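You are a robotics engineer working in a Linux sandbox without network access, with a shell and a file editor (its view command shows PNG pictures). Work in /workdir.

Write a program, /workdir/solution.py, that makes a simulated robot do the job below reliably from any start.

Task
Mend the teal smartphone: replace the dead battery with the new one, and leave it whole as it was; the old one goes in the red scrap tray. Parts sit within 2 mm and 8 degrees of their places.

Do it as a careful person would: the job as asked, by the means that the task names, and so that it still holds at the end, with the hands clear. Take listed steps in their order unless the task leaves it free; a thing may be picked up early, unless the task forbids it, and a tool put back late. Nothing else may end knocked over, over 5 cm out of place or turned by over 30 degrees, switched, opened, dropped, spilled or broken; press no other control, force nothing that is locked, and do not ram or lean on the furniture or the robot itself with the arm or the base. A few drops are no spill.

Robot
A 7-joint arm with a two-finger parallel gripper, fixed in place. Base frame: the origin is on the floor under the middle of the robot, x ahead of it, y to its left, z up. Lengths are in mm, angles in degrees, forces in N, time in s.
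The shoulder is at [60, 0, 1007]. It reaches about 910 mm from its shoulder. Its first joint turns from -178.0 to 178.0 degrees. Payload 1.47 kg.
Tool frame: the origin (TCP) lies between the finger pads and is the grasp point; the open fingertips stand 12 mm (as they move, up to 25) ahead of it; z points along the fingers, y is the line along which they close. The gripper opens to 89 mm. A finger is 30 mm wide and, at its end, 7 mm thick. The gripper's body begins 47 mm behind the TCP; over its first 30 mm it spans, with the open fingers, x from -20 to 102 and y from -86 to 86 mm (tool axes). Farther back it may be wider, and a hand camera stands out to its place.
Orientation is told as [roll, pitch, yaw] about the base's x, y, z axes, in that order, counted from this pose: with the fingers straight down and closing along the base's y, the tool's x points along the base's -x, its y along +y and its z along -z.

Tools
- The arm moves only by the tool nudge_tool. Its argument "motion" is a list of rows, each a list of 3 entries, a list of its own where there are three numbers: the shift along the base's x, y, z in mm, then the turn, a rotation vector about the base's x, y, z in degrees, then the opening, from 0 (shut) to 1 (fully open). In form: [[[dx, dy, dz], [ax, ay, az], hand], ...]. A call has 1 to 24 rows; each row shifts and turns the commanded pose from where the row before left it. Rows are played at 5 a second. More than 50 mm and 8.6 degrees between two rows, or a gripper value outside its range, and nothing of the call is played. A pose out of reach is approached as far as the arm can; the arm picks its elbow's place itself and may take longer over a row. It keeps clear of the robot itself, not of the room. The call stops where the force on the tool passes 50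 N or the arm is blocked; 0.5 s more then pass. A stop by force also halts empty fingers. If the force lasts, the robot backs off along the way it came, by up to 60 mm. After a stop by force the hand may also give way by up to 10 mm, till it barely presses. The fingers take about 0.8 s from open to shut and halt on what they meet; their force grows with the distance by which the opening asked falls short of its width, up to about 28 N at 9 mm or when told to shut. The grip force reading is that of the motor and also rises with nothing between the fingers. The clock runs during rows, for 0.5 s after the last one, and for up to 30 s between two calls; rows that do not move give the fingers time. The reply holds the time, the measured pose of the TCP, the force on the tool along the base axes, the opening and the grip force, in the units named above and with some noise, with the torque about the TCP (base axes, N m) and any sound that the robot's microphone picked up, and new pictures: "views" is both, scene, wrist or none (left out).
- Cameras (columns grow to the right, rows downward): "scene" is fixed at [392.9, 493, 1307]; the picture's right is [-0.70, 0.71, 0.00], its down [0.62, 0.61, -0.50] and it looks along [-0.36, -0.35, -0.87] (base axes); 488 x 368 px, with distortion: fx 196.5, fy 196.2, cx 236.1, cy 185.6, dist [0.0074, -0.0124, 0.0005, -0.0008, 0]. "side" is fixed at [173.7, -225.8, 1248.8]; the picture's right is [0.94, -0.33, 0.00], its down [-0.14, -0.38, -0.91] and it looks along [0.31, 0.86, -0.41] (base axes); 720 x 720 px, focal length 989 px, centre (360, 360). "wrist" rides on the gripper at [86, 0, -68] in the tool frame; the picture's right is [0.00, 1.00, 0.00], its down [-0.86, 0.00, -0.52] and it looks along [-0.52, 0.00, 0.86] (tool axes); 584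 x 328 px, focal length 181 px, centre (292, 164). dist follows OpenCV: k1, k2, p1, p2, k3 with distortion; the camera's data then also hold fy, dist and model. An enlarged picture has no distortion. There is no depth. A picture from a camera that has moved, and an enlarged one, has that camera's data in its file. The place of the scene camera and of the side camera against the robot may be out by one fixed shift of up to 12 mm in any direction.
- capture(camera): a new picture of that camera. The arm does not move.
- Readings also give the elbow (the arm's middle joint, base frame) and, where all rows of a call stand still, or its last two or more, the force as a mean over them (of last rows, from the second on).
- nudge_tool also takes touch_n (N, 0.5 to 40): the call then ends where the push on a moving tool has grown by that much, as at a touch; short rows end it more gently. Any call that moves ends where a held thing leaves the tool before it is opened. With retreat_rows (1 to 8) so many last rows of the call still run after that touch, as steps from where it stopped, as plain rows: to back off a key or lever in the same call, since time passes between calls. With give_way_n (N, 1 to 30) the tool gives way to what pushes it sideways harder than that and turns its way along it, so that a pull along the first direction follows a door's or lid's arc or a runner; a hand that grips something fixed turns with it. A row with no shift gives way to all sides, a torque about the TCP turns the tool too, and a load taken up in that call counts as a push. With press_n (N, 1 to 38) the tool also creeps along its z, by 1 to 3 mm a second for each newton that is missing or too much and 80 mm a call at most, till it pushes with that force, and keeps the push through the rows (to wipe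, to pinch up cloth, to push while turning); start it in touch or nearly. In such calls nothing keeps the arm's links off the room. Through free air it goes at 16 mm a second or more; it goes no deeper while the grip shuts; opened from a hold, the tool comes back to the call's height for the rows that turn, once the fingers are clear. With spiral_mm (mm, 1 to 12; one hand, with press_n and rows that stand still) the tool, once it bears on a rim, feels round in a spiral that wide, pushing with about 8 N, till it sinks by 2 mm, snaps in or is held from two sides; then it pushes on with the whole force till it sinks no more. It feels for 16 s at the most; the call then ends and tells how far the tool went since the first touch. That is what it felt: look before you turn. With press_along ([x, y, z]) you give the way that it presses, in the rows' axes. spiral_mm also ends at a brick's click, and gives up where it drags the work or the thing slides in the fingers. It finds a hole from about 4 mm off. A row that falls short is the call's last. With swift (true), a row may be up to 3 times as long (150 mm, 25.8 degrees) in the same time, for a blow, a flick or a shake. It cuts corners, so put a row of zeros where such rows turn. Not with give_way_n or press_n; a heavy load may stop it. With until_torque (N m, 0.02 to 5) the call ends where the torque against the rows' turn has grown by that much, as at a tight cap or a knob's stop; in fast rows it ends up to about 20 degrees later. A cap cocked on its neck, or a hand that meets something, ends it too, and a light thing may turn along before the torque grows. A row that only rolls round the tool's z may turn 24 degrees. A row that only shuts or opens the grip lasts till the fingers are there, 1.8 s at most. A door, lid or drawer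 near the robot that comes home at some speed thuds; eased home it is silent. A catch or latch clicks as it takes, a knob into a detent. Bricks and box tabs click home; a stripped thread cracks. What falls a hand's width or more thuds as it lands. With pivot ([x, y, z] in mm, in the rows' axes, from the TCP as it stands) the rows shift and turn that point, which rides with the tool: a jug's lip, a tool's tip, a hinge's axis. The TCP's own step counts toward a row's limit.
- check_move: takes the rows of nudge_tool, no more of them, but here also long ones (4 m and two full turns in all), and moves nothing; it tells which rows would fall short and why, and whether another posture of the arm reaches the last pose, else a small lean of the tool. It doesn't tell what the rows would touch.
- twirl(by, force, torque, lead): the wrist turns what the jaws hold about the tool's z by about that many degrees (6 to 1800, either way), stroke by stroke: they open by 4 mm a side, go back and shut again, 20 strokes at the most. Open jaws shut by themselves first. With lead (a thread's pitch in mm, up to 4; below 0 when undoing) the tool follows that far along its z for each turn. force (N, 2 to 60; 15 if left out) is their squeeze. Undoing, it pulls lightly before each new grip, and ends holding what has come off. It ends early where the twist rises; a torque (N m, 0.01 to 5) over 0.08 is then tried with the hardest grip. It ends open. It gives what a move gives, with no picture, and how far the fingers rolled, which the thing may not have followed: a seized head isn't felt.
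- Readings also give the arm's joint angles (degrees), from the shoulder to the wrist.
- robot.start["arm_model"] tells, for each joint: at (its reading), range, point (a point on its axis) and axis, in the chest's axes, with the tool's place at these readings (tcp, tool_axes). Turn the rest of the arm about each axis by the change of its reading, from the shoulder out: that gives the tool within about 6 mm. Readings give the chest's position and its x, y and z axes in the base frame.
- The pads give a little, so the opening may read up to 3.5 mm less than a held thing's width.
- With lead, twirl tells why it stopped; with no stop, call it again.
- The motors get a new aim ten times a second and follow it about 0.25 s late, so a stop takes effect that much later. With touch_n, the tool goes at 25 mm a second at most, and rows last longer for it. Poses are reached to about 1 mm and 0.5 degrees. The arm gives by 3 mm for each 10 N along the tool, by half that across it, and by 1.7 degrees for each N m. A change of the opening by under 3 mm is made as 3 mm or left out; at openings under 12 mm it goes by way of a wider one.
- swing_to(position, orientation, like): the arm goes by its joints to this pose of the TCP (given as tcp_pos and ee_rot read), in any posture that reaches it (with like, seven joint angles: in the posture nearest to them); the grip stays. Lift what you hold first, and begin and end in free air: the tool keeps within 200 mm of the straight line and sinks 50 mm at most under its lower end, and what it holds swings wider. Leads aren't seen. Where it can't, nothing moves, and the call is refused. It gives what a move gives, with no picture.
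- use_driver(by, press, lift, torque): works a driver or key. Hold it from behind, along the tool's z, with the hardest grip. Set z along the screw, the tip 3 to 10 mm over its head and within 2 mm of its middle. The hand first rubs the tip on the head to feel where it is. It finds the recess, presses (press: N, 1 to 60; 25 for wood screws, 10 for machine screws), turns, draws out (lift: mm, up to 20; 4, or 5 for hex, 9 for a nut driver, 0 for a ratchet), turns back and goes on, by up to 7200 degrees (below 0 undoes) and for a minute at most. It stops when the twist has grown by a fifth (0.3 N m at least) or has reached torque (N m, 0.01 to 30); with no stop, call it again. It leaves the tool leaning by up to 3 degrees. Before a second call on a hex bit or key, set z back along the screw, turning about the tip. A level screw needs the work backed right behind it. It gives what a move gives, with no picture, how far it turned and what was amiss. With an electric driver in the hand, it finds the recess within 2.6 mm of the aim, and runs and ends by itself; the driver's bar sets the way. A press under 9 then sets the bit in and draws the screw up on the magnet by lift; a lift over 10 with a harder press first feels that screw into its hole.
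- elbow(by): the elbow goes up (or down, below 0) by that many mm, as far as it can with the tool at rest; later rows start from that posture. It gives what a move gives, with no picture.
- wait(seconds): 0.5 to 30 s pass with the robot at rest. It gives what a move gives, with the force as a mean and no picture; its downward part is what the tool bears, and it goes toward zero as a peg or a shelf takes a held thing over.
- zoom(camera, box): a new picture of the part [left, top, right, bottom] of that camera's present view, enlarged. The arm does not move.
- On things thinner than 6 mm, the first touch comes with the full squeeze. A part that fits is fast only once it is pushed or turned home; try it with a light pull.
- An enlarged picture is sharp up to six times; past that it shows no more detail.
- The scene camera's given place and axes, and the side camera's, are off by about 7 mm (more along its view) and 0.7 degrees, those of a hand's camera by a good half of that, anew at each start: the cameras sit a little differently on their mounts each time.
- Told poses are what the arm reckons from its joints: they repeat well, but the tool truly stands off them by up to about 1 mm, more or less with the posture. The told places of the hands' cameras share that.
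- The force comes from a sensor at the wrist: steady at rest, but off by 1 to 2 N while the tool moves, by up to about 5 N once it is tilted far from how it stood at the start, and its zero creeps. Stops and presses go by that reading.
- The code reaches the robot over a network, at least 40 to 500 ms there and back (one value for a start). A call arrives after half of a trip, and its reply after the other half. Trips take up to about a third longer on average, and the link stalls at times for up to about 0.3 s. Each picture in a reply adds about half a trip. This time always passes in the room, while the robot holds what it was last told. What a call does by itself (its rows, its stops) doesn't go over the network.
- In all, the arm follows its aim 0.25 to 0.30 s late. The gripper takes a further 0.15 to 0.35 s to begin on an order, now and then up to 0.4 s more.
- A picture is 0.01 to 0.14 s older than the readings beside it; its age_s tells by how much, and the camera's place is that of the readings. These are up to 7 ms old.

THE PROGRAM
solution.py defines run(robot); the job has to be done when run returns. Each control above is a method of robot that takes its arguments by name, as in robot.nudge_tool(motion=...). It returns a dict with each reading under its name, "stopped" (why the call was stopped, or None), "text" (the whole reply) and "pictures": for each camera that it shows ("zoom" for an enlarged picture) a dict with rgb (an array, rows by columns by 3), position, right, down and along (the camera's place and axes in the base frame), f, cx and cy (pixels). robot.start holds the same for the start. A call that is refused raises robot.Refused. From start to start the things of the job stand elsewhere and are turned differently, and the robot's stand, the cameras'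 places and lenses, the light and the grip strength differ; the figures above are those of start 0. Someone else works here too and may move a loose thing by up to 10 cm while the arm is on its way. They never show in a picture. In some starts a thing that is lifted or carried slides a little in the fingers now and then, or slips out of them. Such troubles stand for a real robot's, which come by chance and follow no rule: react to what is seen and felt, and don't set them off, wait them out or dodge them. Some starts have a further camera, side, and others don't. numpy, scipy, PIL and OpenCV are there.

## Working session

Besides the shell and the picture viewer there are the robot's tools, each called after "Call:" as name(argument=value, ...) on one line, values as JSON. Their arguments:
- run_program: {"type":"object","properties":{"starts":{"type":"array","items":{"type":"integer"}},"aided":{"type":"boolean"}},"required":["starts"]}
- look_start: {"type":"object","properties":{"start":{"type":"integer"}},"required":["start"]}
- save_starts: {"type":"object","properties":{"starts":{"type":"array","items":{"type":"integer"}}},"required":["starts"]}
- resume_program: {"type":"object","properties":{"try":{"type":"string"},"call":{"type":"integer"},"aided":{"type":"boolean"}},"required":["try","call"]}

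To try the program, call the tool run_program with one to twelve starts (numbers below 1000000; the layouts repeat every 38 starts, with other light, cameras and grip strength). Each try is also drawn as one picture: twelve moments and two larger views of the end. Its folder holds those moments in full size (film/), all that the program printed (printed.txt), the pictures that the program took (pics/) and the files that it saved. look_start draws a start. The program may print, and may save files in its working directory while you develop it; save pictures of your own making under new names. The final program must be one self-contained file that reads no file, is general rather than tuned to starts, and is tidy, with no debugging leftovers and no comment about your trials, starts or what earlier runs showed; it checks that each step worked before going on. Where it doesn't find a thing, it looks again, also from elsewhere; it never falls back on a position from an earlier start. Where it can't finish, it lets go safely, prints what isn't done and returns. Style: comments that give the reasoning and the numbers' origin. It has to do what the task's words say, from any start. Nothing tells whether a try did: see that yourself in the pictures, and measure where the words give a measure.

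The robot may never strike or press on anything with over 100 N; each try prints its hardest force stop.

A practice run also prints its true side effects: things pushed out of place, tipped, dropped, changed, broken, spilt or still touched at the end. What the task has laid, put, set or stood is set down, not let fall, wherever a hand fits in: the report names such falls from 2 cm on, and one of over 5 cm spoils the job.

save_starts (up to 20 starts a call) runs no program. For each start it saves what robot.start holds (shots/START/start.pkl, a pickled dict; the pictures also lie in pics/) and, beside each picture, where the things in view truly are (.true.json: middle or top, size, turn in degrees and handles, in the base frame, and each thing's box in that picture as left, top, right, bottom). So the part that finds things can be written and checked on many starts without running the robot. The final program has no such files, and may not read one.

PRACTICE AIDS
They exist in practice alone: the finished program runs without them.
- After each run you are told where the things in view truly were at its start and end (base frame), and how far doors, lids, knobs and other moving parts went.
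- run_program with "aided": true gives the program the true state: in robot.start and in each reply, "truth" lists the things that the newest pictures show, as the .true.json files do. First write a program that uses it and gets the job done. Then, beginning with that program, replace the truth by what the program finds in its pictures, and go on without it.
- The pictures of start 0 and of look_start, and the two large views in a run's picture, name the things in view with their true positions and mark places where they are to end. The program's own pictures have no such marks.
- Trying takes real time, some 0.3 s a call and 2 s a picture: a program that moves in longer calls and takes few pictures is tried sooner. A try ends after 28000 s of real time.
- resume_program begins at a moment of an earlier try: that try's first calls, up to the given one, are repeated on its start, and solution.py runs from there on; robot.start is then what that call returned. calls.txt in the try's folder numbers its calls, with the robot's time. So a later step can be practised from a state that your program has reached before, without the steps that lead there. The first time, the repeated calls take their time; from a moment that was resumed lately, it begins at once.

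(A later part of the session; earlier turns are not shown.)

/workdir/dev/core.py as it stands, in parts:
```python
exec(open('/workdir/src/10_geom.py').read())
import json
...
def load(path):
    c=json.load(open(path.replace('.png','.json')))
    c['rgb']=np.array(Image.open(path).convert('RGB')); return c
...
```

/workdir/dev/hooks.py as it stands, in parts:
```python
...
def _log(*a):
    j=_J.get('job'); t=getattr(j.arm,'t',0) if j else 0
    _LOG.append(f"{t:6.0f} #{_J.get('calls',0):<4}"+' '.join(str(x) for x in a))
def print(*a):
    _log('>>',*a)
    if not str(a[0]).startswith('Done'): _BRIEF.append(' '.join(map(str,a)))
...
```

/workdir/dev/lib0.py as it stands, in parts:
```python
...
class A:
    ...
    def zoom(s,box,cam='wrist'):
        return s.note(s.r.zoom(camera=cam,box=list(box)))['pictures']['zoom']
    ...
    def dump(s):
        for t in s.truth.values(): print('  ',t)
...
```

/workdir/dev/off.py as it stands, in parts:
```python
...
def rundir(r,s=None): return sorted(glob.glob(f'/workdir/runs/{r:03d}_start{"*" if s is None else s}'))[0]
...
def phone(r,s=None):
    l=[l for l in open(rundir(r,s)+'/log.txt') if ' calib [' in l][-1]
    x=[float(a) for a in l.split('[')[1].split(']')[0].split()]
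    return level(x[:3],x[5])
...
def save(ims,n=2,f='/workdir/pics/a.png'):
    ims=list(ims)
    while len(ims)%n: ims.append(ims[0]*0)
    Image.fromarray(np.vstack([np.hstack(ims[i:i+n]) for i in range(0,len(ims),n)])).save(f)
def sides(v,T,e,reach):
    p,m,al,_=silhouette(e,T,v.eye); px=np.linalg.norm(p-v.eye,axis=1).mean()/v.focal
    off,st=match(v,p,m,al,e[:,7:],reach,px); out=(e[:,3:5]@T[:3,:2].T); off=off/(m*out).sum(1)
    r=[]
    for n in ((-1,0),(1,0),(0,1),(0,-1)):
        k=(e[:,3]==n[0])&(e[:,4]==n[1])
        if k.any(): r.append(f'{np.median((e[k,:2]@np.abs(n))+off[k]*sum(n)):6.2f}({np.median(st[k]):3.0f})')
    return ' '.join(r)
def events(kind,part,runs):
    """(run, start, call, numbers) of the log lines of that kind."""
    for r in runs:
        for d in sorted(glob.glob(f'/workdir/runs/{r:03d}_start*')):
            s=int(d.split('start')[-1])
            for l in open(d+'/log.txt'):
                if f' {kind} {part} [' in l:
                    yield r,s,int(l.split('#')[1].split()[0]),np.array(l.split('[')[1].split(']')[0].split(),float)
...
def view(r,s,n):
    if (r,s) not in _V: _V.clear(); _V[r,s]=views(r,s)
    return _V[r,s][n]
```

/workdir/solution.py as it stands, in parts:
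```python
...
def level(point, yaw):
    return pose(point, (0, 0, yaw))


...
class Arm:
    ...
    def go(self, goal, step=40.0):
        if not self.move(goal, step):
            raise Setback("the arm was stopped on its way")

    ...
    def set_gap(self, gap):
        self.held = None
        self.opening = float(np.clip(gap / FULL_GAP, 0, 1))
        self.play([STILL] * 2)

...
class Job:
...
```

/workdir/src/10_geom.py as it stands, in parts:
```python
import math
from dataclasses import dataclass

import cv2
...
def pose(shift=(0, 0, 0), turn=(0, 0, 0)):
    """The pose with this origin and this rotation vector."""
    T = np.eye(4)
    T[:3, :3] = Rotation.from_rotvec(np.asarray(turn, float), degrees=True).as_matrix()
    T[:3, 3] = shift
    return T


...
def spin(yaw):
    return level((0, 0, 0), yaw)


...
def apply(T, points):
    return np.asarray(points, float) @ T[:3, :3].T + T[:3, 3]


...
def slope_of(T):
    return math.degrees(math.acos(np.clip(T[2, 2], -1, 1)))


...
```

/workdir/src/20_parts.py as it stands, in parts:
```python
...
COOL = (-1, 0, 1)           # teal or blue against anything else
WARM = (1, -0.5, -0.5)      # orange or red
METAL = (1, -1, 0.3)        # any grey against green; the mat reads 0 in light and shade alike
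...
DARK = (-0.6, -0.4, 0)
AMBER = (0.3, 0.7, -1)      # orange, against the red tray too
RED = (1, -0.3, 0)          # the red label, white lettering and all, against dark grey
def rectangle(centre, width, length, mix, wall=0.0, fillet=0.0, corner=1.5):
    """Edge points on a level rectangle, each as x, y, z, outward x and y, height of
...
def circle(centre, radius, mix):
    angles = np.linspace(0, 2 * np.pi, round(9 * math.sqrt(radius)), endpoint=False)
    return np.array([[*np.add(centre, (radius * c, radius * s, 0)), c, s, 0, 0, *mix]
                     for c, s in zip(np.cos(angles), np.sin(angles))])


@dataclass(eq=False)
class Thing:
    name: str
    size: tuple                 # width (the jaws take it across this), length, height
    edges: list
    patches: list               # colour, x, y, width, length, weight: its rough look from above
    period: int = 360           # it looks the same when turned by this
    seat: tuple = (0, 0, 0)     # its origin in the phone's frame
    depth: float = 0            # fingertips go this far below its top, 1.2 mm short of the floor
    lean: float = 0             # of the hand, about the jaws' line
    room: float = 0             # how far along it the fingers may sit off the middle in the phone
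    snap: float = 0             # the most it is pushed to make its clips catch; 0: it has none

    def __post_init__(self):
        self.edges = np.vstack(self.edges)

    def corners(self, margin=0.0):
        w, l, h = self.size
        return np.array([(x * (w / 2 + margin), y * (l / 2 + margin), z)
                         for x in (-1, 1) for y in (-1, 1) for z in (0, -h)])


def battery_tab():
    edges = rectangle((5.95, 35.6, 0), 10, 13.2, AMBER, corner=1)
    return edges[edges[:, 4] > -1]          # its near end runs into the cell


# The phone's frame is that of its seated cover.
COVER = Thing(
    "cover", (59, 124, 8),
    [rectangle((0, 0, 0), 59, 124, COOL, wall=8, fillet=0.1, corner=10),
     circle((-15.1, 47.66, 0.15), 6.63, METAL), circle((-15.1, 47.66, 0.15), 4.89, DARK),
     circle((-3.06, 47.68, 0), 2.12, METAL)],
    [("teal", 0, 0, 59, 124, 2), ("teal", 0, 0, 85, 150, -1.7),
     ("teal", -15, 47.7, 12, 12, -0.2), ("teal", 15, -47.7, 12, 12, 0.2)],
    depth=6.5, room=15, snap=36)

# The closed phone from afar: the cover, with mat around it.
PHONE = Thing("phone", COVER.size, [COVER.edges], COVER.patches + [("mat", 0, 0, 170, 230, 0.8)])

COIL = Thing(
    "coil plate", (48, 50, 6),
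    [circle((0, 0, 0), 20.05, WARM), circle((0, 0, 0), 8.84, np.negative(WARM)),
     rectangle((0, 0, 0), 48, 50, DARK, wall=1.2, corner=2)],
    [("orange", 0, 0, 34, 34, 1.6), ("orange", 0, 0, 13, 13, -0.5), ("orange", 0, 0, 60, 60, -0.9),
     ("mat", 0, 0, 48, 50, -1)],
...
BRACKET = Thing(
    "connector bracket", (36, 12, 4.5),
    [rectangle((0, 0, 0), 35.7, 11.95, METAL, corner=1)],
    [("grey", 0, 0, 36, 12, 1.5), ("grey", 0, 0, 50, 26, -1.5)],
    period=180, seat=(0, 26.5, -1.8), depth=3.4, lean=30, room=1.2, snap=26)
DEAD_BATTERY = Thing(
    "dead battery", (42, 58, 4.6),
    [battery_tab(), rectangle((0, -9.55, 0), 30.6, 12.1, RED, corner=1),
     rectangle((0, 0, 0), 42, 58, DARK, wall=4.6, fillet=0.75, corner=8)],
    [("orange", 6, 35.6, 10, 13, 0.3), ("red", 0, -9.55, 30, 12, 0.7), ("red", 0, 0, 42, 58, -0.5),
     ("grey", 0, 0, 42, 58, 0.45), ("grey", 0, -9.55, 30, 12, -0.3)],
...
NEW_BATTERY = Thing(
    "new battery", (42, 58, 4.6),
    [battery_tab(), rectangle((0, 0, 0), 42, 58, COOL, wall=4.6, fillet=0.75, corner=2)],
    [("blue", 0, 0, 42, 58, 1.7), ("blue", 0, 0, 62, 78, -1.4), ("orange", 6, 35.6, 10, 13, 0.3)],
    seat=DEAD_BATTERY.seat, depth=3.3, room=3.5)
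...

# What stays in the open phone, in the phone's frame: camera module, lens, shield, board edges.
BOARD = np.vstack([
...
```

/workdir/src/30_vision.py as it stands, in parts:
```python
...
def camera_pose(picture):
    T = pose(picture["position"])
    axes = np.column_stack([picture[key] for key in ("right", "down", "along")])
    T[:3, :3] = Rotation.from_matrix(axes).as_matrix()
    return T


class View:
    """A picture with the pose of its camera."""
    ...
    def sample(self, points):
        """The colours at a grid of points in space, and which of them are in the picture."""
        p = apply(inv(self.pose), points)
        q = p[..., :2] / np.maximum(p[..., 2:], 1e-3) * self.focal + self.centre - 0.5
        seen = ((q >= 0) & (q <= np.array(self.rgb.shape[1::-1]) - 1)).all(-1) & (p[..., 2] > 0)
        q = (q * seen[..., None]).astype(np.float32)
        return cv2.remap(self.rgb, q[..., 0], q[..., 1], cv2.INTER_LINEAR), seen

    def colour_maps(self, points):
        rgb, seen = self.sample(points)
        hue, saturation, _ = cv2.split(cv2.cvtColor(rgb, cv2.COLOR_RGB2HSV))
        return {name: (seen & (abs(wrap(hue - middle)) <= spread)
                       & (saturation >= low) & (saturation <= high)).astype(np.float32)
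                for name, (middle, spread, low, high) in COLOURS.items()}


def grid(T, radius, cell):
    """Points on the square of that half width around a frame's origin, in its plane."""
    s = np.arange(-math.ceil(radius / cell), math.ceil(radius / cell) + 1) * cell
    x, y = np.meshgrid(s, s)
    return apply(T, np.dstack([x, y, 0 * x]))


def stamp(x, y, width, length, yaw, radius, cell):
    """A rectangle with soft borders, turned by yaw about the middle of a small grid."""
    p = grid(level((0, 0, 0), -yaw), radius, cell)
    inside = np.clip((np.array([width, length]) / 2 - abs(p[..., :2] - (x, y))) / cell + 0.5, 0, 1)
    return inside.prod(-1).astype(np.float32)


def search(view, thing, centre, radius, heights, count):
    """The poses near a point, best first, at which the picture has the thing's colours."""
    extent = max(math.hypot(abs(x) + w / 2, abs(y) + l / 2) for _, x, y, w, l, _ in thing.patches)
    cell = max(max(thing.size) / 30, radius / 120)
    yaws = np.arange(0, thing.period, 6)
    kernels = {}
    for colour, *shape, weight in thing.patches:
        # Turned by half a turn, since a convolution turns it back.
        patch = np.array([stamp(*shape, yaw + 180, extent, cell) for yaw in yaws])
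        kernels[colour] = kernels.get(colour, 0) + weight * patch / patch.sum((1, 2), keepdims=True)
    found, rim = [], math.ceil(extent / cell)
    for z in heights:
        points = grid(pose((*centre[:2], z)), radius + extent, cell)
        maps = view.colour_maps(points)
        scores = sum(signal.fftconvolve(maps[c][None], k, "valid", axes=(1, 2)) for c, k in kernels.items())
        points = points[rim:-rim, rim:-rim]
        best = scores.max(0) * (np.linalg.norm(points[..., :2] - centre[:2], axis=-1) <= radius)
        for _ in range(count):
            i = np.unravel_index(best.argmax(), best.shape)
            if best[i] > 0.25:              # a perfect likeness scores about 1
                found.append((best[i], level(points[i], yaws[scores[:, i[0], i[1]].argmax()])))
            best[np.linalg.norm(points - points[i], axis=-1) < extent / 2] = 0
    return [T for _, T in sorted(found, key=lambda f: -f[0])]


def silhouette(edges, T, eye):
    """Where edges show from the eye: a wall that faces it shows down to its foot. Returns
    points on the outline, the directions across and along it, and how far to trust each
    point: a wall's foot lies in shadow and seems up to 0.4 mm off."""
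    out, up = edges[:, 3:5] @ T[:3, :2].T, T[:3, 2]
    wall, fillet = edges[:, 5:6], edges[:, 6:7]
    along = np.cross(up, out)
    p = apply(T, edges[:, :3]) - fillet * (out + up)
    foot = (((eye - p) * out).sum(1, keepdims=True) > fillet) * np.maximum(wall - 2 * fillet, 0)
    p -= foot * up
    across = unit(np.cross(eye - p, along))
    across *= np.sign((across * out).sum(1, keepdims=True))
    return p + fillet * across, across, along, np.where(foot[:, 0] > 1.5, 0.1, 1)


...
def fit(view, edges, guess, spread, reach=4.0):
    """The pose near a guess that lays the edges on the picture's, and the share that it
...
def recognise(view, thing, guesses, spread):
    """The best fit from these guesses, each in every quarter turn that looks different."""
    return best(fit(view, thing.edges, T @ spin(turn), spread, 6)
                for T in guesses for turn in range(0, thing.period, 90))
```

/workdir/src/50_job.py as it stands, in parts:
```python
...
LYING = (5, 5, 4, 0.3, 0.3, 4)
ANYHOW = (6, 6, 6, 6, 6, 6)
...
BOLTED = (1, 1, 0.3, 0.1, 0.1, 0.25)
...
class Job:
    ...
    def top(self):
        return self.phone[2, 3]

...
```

View /workdir/pics/a.png

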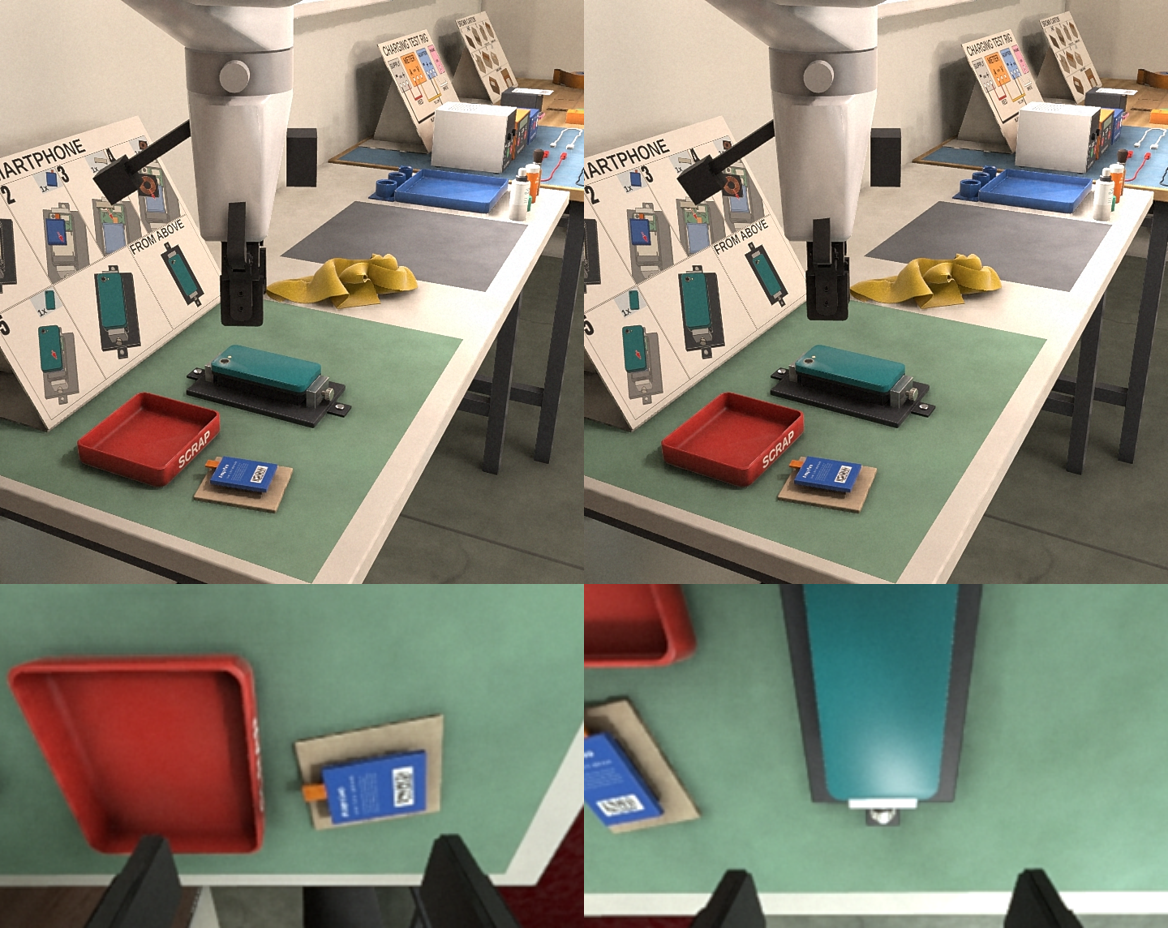

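```bash
cd /workdir && cat > dev/measure.py <<'E'

def _run(robot):
    job=Job(robot); arm=job.arm
    for gap,yaw in ((68,-20),(22,-20),(22,70)):
        arm.go(level((330,300,1040),yaw)); arm.set_gap(gap)
        r=robot.zoom(camera='side',box=[140,60,500,420]); _log('side',arm.hand.round(2).tolist(),arm.gap)
        pickle.dump((r['pictures']['zoom'],arm.hand,arm.gap),open(f'z{gap}_{yaw}.pkl','wb'))
E
cat src/*.py dev/hooks.py dev/measure.py > solution.py
```

```text
(no output)
```

Call:
run_program(starts=[0], aided=true)

```text
start 0: the program ran to its end; ended at 14 s after 9 calls; force stops 0; side effects: none; picture: runs/030_start0/film.png
truly, at the start (base frame, mm): new battery middle [343.0, 417.0, 754.0], turned 56.0 degrees; smartphone cover middle [424.0, 580.0, 775.0], turned 45.0 degrees; red scrap tray top [272.0, 513.0, 744.0], turned 45.0 degrees; battery rest middle [348.0, 414.0, 746.0], turned 56.0 degrees; scrap tray middle [272.0, 513.0, 752.0], turned 45.0 degrees
truly, at the end (base frame, mm): new battery middle [343.0, 417.0, 754.0], turned 56.0 degrees; smartphone cover middle [424.0, 580.0, 775.0], turned 45.0 degrees; red scrap tray top [272.0, 513.0, 744.0], turned 45.0 degrees; battery rest middle [348.0, 414.0, 746.0], turned 56.0 degrees; scrap tray middle [272.0, 513.0, 752.0], turned 45.0 degrees
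 cpu 0
```

```bash
cd /workdir && cat > dev/t3.py <<'E'
exec(open('/workdir/dev/off.py').read())
ims=[]
for f,ax in (('z68_-20',0),('z22_-20',0),('z22_70',1)):
    pic,hand,gap=pickle.load(open(f'runs/030_start0/{f}.pkl','rb'))
    v=View(pic,camera_pose(pic))
    a,z=np.meshgrid(np.arange(-110,110,.5),np.arange(170,-40,-.5))
    P=np.dstack([a*(ax==0),a*(ax==1),z]); rgb,_=v.sample(apply(hand,P))
    im=np.clip(255*(rgb/255)**.6,0,255).astype(np.uint8).copy()
    for k in range(-100,101,20): cv2.line(im,(2*(k+110),0),(2*(k+110),420),(255,0,0) if k==0 else (0,160,255),1)
    for k in range(-20,161,20): cv2.line(im,(0,2*(170-k)),(440,2*(170-k)),(255,0,0) if k==0 else (0,160,255),1)
    ims.append(im)
save(ims,3)
E
python3 dev/t3.py
```

```text
(no output)
```

View /workdir/pics/a.png

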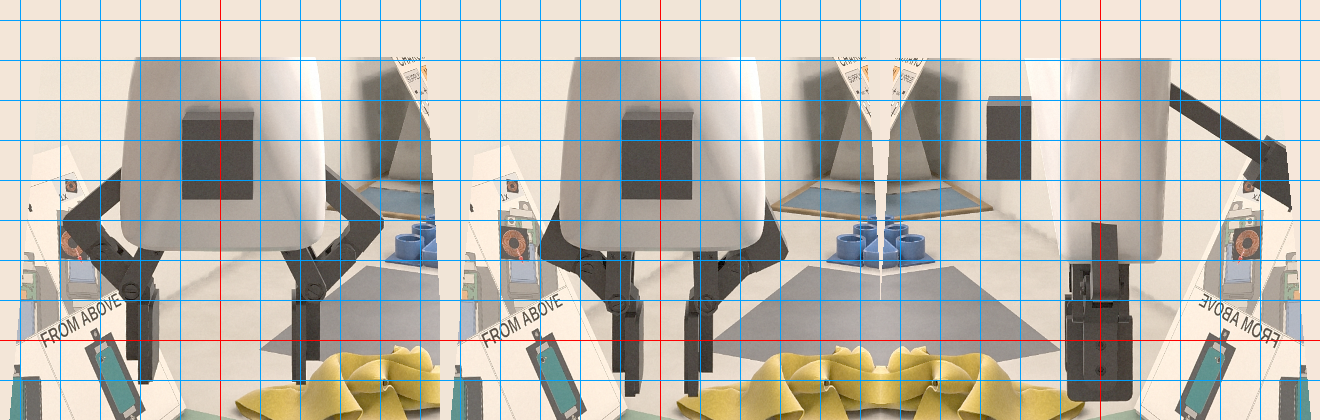

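```bash
cd /workdir && cp -r src src_v1 && python3 - <<'E'
import re
p='src/30_vision.py'; s=open(p).read()
a=s.index('def search('); b=s.index('def silhouette(')
s=s[:a]+'''def search(view, thing, centre, radius, heights, count, slants=((0, 0, 0),)):
    """The poses near a point, best first, at which the picture has the thing's colours:
    so many for each of these heights and slants."""
    extent = max(math.hypot(abs(x) + w / 2, abs(y) + l / 2) for _, x, y, w, l, _ in thing.patches)
    cell = max(max(thing.size) / 30, radius / 120)
    yaws = np.arange(0, thing.period, 6)
    kernels = {}
    for colour, *shape, weight in thing.patches:
        # Turned by half a turn, since a convolution turns it back.
        patch = np.array([stamp(*shape, yaw + 180, extent, cell) for yaw in yaws])
        kernels[colour] = kernels.get(colour, 0) + weight * patch / patch.sum((1, 2), keepdims=True)
    found, rim = [], math.ceil(extent / cell)
    for z, slant in product(heights, slants):
        plane = pose((*centre[:2], z), slant)
        points = grid(plane, radius + extent, cell)
        maps = view.colour_maps(points)
        scores = sum(signal.fftconvolve(maps[c][None], k, "valid", axes=(1, 2)) for c, k in kernels.items())
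        points = points[rim:-rim, rim:-rim]
        best = scores.max(0) * (np.linalg.norm(points - plane[:3, 3], axis=-1) <= radius)
        for _ in range(count):
            i = np.unravel_index(best.argmax(), best.shape)
            if best[i] > 0.25:              # a perfect likeness scores about 1
                found.append((best[i], pose(points[i], slant) @ spin(yaws[scores[:, i[0], i[1]].argmax()])))
            best[np.linalg.norm(points - points[i], axis=-1) < extent / 2] = 0
    return [T for _, T in sorted(found, key=lambda f: -f[0])]


'''+s[b:]
open(p,'w').write(s)
p='src/10_geom.py'; s=open(p).read()
s=s.replace('from dataclasses import dataclass\n','from dataclasses import dataclass, replace\nfrom itertools import product\n')
open(p,'w').write(s)
E
cat > dev/t4.py <<'E'
exec(open('/workdir/dev/off.py').read())
PARTS={p.name:p for p in (COVER,COIL,BRACKET,DEAD_BATTERY,NEW_BATTERY)}
cases=[]
for d in sorted(glob.glob('runs/02[78]_start*')):
    r=int(d[5:8]); s=int(d.split('start')[1])
    for name,back,t,ns in json.load(open(d+'/drops.json')):
        if t and len(ns)==3: cases.append((r,s,name,t,ns))
SL=[pose(turn=(0,0,0))]
def slants(*rings): return [(a*math.cos(b),a*math.sin(b),0) for a,n in rings for b in np.arange(n)*2*np.pi/n]
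rng=np.random.default_rng(0)
for r,s,name,t,ns in cases:
    part=PARTS[name]
    if t['tilt']>90 or t['tilt']<1: continue
    v=view(r,s,ns[-1]); c=np.array(t['centre'])+[*rng.normal(0,6,2),0]
    out=[]
    t0=time.process_time()
    g=search(v,part,c,40,740+part.size[2]+np.array([0,12,24,35]),1)
    T,q=recognise(v,part,g[:3],LYING); 
    if T is not None: out.append((T,q))
    A=best(fit(v,part.edges,T@pose(turn=(a,b,0)),ANYHOW) for a in (-20,0,20) for b in (-20,0,20) if T is not None); out.append(A)
    t1=time.process_time()
    g=search(v,part,c,30,740+np.array([12,24,36]),1,slants((20,6),(45,8)))
    t2=time.process_time()
    fs=[recognise(v,part,[G],(6,6,8,10,10,6)) for G in g[:16]]
    B=best(fs); out.append(B); t3=time.process_time()
    def e(T):
        if T is None: return '-'
        m=apply(T,(0,6.6*('battery' in name),-part.size[2]/2))-t['centre']
        return f"{np.linalg.norm(m[:2]):4.1f} {m[2]:5.1f} {slope_of(T):3.0f}"
    print(r,s,f"{name[:12]:12} tilt {t['tilt']:3} |",' | '.join(f'{e(T)} q{q:.2f}' for T,q in out),[k for k,f in enumerate(fs) if f[1]>B[1]-.08][:4],f'{t1-t0:.1f} {t2-t1:.1f} {t3-t2:.1f}')
E
python3 dev/t4.py
```

```text
27 2 cover        tilt   9 |  1.6  -4.0   0 q0.45 |  0.8  -1.0   9 q0.79 |  0.7  -1.2   9 q0.79 [0, 1, 13] 0.5 0.6 1.3
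27 2 coil plate   tilt   8 |  0.8   0.9   0 q0.41 |  1.0  -0.1   9 q0.85 |  1.0  -0.1   9 q0.85 [1, 4, 5, 7] 0.4 0.9 0.6
27 2 new battery  tilt   8 |  2.4  -2.2   0 q0.58 |  0.9  -0.7   8 q0.94 |  0.9  -0.7   8 q0.94 [5, 8, 15] 0.6 1.5 0.9
28 0 cover        tilt  40 | 10.8 -34.3   0 q0.38 | 11.1 -34.2   1 q0.39 |  1.4   1.3  40 q0.68 [0, 4] 0.5 0.6 1.3
28 0 new battery  tilt   9 |  1.3   0.8   0 q0.67 |  1.5   0.8   8 q0.92 |  1.5   0.9   9 q0.94 [1, 2, 3, 4] 0.6 1.5 1.0
28 1 cover        tilt   4 |  0.8   0.6   0 q0.60 |  0.9   0.3   4 q0.75 |  0.9   0.6   4 q0.75 [0, 1, 2, 3] 0.5 0.6 1.4
28 1 dead battery tilt   9 |  2.2  -2.3   0 q0.42 |  1.9  -2.4   3 q0.49 |  2.0  -3.2   4 q0.51 [0, 1, 5, 6] 0.7 1.9 1.2
28 1 new battery  tilt   2 |  1.5  -0.4   0 q0.86 |  0.4   0.1   2 q0.85 |  0.4   0.1   2 q0.86 [2, 3, 5, 7] 0.5 1.5 1.0
28 10 cover        tilt  21 | 15.4 -12.4   0 q0.21 | 16.2 -12.3   5 q0.30 |  2.1  -1.1  21 q0.95 [0, 1, 2, 3] 0.6 0.6 1.3
28 10 new battery  tilt   8 |  1.3  -3.6   0 q0.74 |  1.7  -1.4   7 q0.96 |  1.1  -1.4   7 q0.85 [6, 13, 14] 0.6 1.5 0.9
28 11 cover        tilt  40 | 11.1 -29.8   0 q0.32 | 11.1 -24.6  17 q0.33 |  1.1   1.6  41 q0.70 [0, 6, 10, 13] 0.5 0.4 1.3
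28 11 new battery  tilt  19 |  2.0  -6.5   0 q0.51 |  2.9  -1.7  17 q0.86 |  2.5  -0.9  17 q0.78 [1, 2, 3, 4] 0.5 1.5 1.0
28 12 cover        tilt  40 | 19.8 -31.9   0 q0.35 | 18.2 -28.0  21 q0.37 |  1.1   1.5  41 q0.68 [0, 11] 0.5 0.6 1.3
28 3 cover        tilt  22 | 19.4 -23.1   0 q0.21 | 19.5 -24.8   4 q0.29 |  0.2  -0.4  22 q0.94 [0, 2, 3, 5] 0.6 0.7 1.3
28 3 new battery  tilt  20 |  3.9 -12.4   0 q0.47 |  1.0   0.2  18 q0.81 |  1.1   0.8  19 q0.78 [1, 2, 3, 6] 0.6 1.5 1.0
28 4 cover        tilt  40 | 19.8 -38.0   0 q0.40 | 18.1 -36.5  18 q0.41 |  1.0   1.1  41 q0.66 [0, 8] 0.5 0.6 1.3
28 4 connector br tilt  51 | 40.2  14.3   0 q0.05 | 40.2  14.8  20 q0.05 | 29.0   6.2  43 q0.76 [2] 0.2 0.6 0.3
28 4 new battery  tilt  19 |  1.5   3.0   0 q0.45 |  0.9   0.3  18 q0.91 |  0.2   0.1  19 q0.90 [0, 2, 4, 6] 0.5 1.5 1.0
28 5 cover        tilt   8 |  2.0  -1.9   0 q0.48 |  0.5  -0.2   8 q0.78 |  0.5  -0.0   9 q0.78 [0, 3, 13, 14] 0.5 0.5 1.3
28 5 new battery  tilt  12 |  2.5  -4.7   0 q0.60 |  2.7  -1.6  11 q0.86 |  2.4  -1.1  11 q0.78 [0, 4, 5, 6] 0.5 1.5 1.0
28 6 coil plate   tilt   6 |  3.3  -5.6   0 q0.35 |  0.1  -1.0   6 q0.59 |  0.4  -0.3   6 q0.78 [1, 2, 5, 6] 0.4 0.7 0.7
28 6 new battery  tilt  20 | 10.5   1.0   0 q0.49 | 12.2  -0.1  20 q0.69 |  1.3   1.0  20 q0.96 [1, 3, 5, 11] 0.5 1.5 0.9
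28 7 cover        tilt  40 |  8.9 -35.0   0 q0.38 |  9.0 -35.5   1 q0.40 |  0.3   0.1  40 q0.72 [0, 5, 6] 0.5 0.6 1.4
28 7 new battery  tilt  17 |  1.2  -5.3   0 q0.60 |  2.1  -1.6  16 q0.85 |  1.8  -1.0  16 q0.82 [1, 3, 4, 5] 0.7 1.5 1.0
28 8 dead battery tilt  11 |  0.9  -0.8   0 q0.36 |  0.9   0.4  11 q0.63 |  1.3   1.3  11 q0.66 [0, 2, 7, 8] 0.6 2.0 1.3
28 8 new battery  tilt  10 |  2.4  -5.1   0 q0.53 |  2.8  -2.8  10 q0.79 |  0.9   2.5  10 q0.77 [0, 1, 2, 5] 0.6 1.6 1.0
28 9 connector br tilt  59 | 41.1  12.2   0 q0.18 | 39.1  13.3  27 q0.18 | 22.4 -15.8  34 q0.32 [1, 5, 9, 12] 0.2 0.5 0.3
28 9 new battery  tilt  10 |  2.9  -1.1   0 q0.47 |  0.5  -1.0  10 q0.94 |  0.6  -1.0  10 q0.94 [0, 1, 3, 5] 0.5 1.5 1.0
```

```bash
cd /workdir && python3 - <<'E'
p='src/20_parts.py'; s=open(p).read()
a=s.index('@dataclass(eq=False)\nclass Thing'); b=s.index('# What stays in the open phone')
s=s[:a]+'''@dataclass(eq=False)
class Thing:
    name: str
    size: tuple                 # width (the jaws take it across this), length, height
    outline: np.ndarray         # edges that show whichever side is up
    patches: list               # colour, x, y, width, length, weight: its rough look from above
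    marks: tuple = ()           # edges that show only with its face up
    back: list = None           # its patches with its face down, if it then looks different
    period: int = 360           # it looks the same when turned by this
    tab: float = 0              # how far a tab stands out at its end
    seat: tuple = (0, 0, 0)     # its origin in the phone's frame
    gate: tuple = ((0, 0, 0), 0)    # shift and yaw from its seat by which it leaves and comes back
    depth: float = 0            # fingertips go this far below its top, 1.2 mm short of the floor
    lean: float = 0             # of the hand, about the jaws' line
    room: float = 0             # how far along it the fingers may sit off the middle in the phone
    snap: float = 0             # the most it is pushed to make its clips catch; 0: it has none

    @property
    def edges(self):
        return np.vstack([self.outline, *self.marks])

    def face_down(self):
        """The same thing with its back taken for its top."""
        return replace(self, patches=self.back, marks=()) if self.back else self

    def corners(self, margin=0.0):
        w, l, h = self.size
        return np.array(list(product((-w / 2 - margin, w / 2 + margin),
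                                     (-l / 2 - margin, l / 2 + self.tab + margin), (0, -h))))


def plain(colour, width, length):
    """Patches for a rectangle of one colour with none of that colour around it."""
    whole = (width + 20) * (length + 20)
    weight = 1 / (1 - width * length / whole)
    return [(colour, 0, 0, width, length, weight), (colour, 0, 0, width + 20, length + 20, -weight)]


def battery_tab():
    edges = rectangle((5.95, 35.6, 0), 10, 13.2, AMBER, corner=1)
    return edges[edges[:, 4] > -1]          # its near end runs into the cell


# The phone's frame is that of its seated cover. The cover passes the phone's edge end first:
# should it slip there, it can neither roll over nor come to lean on its long side.
COVER = Thing(
    "cover", (59, 124, 8),
    rectangle((0, 0, 0), 59, 124, COOL, wall=8, fillet=0.1, corner=10),
    [("teal", 0, 0, 59, 124, 2), ("teal", 0, 0, 85, 150, -1.7),
     ("teal", -15, 47.7, 12, 12, -0.2), ("teal", 15, -47.7, 12, 12, 0.2)],
    marks=(circle((-15.1, 47.66, 0.15), 6.63, METAL), circle((-15.1, 47.66, 0.15), 4.89, DARK),
           circle((-3.06, 47.68, 0), 2.12, METAL)),
    back=plain("teal", 59, 124), gate=((0, -140, 0), 0), depth=6.5, room=15, snap=36)

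# The closed phone from afar: the cover, with mat around it.
PHONE = replace(COVER, patches=COVER.patches + [("mat", 0, 0, 170, 230, 0.8)])

COIL = Thing(
    "coil plate", (48, 50, 6),
    rectangle((0, 0, 0), 48, 50, DARK, wall=1.2, corner=2),
    [("orange", 0, 0, 34, 34, 1.6), ("orange", 0, 0, 13, 13, -0.5), ("orange", 0, 0, 60, 60, -0.9),
     ("mat", 0, 0, 48, 50, -1)],
    marks=(circle((0, 0, 0), 20.05, WARM), circle((0, 0, 0), 8.84, np.negative(WARM))),
    back=plain("grey", 48, 50), period=180, seat=(0, -12.6, -1.9), depth=4.8, room=8)

# Upright fingers (30 mm wide) would stand on the battery and the camera module. Leaned by
# 30 degrees, only a corner of each goes down, into the 6 mm gap between the bracket's ribs.
# It passes the phone's edge broadside, so that it overhangs the edge for the shortest way.
BRACKET = Thing(
    "connector bracket", (36, 12, 4.5),
    rectangle((0, 0, 0), 35.7, 11.95, METAL, corner=1),
    [("grey", 0, 0, 36, 12, 1.5), ("grey", 0, 0, 50, 26, -1.5)],
    period=180, seat=(0, 26.5, -1.8), gate=((0, 0, 0), -90), depth=3.4, lean=30, room=1.2, snap=26)

DEAD_BATTERY = Thing(
    "dead battery", (42, 58, 4.6),
    rectangle((0, 0, 0), 42, 58, DARK, wall=4.6, fillet=0.75, corner=8),
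    [("orange", 6, 35.6, 10, 13, 0.3), ("red", 0, -9.55, 30, 12, 0.7), ("red", 0, 0, 42, 58, -0.5),
     ("grey", 0, 0, 42, 58, 0.45), ("grey", 0, -9.55, 30, 12, -0.3)],
    marks=(battery_tab(), rectangle((0, -9.55, 0), 30.6, 12.1, RED, corner=1)),
    back=plain("grey", 42, 58) + [("orange", -6, 35.6, 10, 13, 0.3)],
    tab=13.2, seat=(0, -12.6, -3.6), depth=3.3, room=3.5)

NEW_BATTERY = replace(
    DEAD_BATTERY, name="new battery",
    outline=rectangle((0, 0, 0), 42, 58, COOL, wall=4.6, fillet=0.75, corner=2),
    patches=[("blue", 0, 0, 42, 58, 1.7), ("blue", 0, 0, 62, 78, -1.4), ("orange", 6, 35.6, 10, 13, 0.3)],
    marks=(battery_tab(),), back=plain("blue", 42, 58) + [("orange", -6, 35.6, 10, 13, 0.3)])

TRAY = Thing(
    "scrap tray", (120, 110, 25),
    rectangle((0, 0, 0), 120, 110, WARM, wall=14, fillet=1, corner=15),
    [("red", 0, 0, 120, 110, 2.3), ("red", 0, 0, 160, 150, -2.3)],
    period=180)

'''+s[b:]
open(p,'w').write(s)
E
cat > dev/t5.py <<'E'
exec(open('/workdir/dev/off.py').read())
PARTS={p.name:p for p in (COVER,COIL,BRACKET,DEAD_BATTERY,NEW_BATTERY)}
for d in sorted(glob.glob('runs/02[78]_start*')):
    r=int(d[5:8]); s=int(d.split('start')[1])
    for name,back,t,ns in json.load(open(d+'/drops.json')):
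        if not(t and len(ns)==3) or name=='connector bracket' or 12<t['tilt']<90: continue
        part=PARTS[name]; v=view(r,s,ns[-1]); c=np.array(t['centre']); H=740+part.size[2]+np.array([0,12,24,35])
        out=[]
        for look in (part,part.face_down()):
            g=search(v,look,c,40,H,1); T,q=recognise(v,look,g[:3],LYING)
            if T is not None: T,q=fit(v,look.edges,T,ANYHOW)
            out.append(f'{q:.2f}')
        if T is not None:
            out.append('marks %.2f'%max(fit(v,np.vstack(part.marks),T@spin(a),BOLTED,1.5)[1] for a in (0,180))); out.append('z%.1f'%(T[2,3]-t['foot_top_z'][1]))
        w=view(r,s,ns[0]); g=search(w,part.face_down(),phone(r,s)[:3,3],330,H[::2],2)
        print(r,s,name,t['tilt'],out,'wide',[int(np.linalg.norm(G[:2,3]-c[:2])) for G in g])
E
python3 dev/t5.py
```

```text
27 2 cover 9 ['0.79', '0.63', 'marks 0.75', 'z-9.0'] wide [1, 19, 44, 32]
27 2 coil plate 8 ['0.85', '0.34', 'marks 0.00', 'z-35.2'] wide [37, 256, 35, 273]
27 2 new battery 8 ['0.94', '0.91', 'marks 1.00', 'z-4.6'] wide [14, 26, 13, 19]
28 0 new battery 9 ['0.92', '0.91', 'marks 1.00', 'z-3.7'] wide [12, 7, 33, 26]
28 1 cover 4 ['0.75', '0.53', 'marks 0.07', 'z-5.3'] wide [7, 14, 34, 54]
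28 1 coil plate 0 ['0.82', '0.71', 'marks 0.28', 'z5.9'] wide [263, 249, 252, 238]
28 1 dead battery 9 ['0.48', '0.12', 'marks 0.11', 'z-17.2'] wide [72, 73, 60, 4]
28 1 new battery 2 ['0.83', '0.76', 'marks 1.00', 'z-1.5'] wide [20, 10, 36, 24]
28 10 new battery 8 ['0.76', '0.97', 'marks 0.60', 'z-5.2'] wide [6, 14, 18, 40]
28 12 new battery 176 ['0.62', '0.88', 'marks 0.00', 'z-2.3'] wide [8, 8, 23, 33]
28 5 cover 8 ['0.78', '0.56', 'marks 0.07', 'z-6.3'] wide [2, 33, 44, 18]
28 5 new battery 12 ['0.77', '0.93', 'marks 0.55', 'z-7.8'] wide [10, 8, 20, 26]
28 6 cover 0 ['0.76', '0.60', 'marks 0.07', 'z0.8'] wide [29, 2, 22, 45]
28 6 coil plate 6 ['0.67', '0.32', 'marks 0.03', 'z-33.6'] wide [279, 261, 82, 72]
28 8 cover 0 ['0.78', '0.60', 'marks 1.00', 'z-0.6'] wide [19, 2, 57, 43]
28 8 coil plate 0 ['0.92', '0.64', 'marks 0.40', 'z-7.0'] wide [358, 385, 307, 100]
28 8 dead battery 11 ['0.63', '0.16', 'marks 0.05', 'z22.4'] wide [70, 66, 171, 293]
28 8 new battery 10 ['0.76', '1.00', 'marks 0.30', 'z-8.6'] wide [11, 8, 36, 19]
28 9 cover 180 ['0.40', '0.73', 'marks 0.00', 'z1.2'] wide [1, 26, 30, 44]
28 9 coil plate 180 ['0.00', '0.84', 'marks 0.00', 'z0.6'] wide [5, 23, 113, 107]
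28 9 dead battery 0 ['0.78', '0.50', 'marks 0.20', 'z-9.7'] wide [75, 56, 7, 8]
28 9 new battery 10 ['0.94', '0.91', 'marks 1.00', 'z-7.0'] wide [19, 9, 48, 22]
```

```bash
cd /workdir && cat > dev/t6.py <<'E'
exec(open('/workdir/dev/off.py').read())
ims=[]
for r,s,n,x in list(events('sight','new battery',[26]))[:16:2]:
    v=view(r,s,n); T=phone(r,s)@pose(x[:3],x[3:])
    rgb,_=v.sample(grid(T,45,.25)); ims.append(np.clip(rgb[::-1],0,255).astype(np.uint8))
    print(r,s,x[2],sides(v,T,rectangle((0,-19,0),22,12,(1,0,0)),3))
d=json.load(open(rundir(28,12)+'/drops.json'))[-1]; v=view(28,12,d[3][-1])
T,q=recognise(v,NEW_BATTERY.face_down(),search(v,NEW_BATTERY.face_down(),np.array(d[2]['centre']),40,[745,750],1),ANYHOW)
rgb,_=v.sample(grid(T,45,.25)); ims[-1]=np.clip(rgb[::-1],0,255).astype(np.uint8)
save(ims,4)
E
python3 dev/t6.py
```

```text
26 11 -22.38 -13.46(111)  13.40(108) -10.32(106) -21.10( 94)
26 12 -22.51 -13.55(123)  13.39(119) -10.33(118) -21.18(107)
26 13 -22.62 -13.53(143)  13.41(142) -10.35(137) -21.21(124)
26 14 -22.32 -11.77(103)  10.37(109) -10.36(134) -24.64(  2)
26 15 -22.5 -11.01(121)  13.34(145) -10.39(152) -21.07(129)
26 16 -22.52 -12.48(128)  13.35(173) -10.35(173) -23.54(  2)
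26 4 -22.16 -13.47(126)  13.38(126) -10.27(131) -23.00(  1)
26 5 -22.77 -13.42(143)  13.39(138) -10.34(146) -27.47(  3)
```

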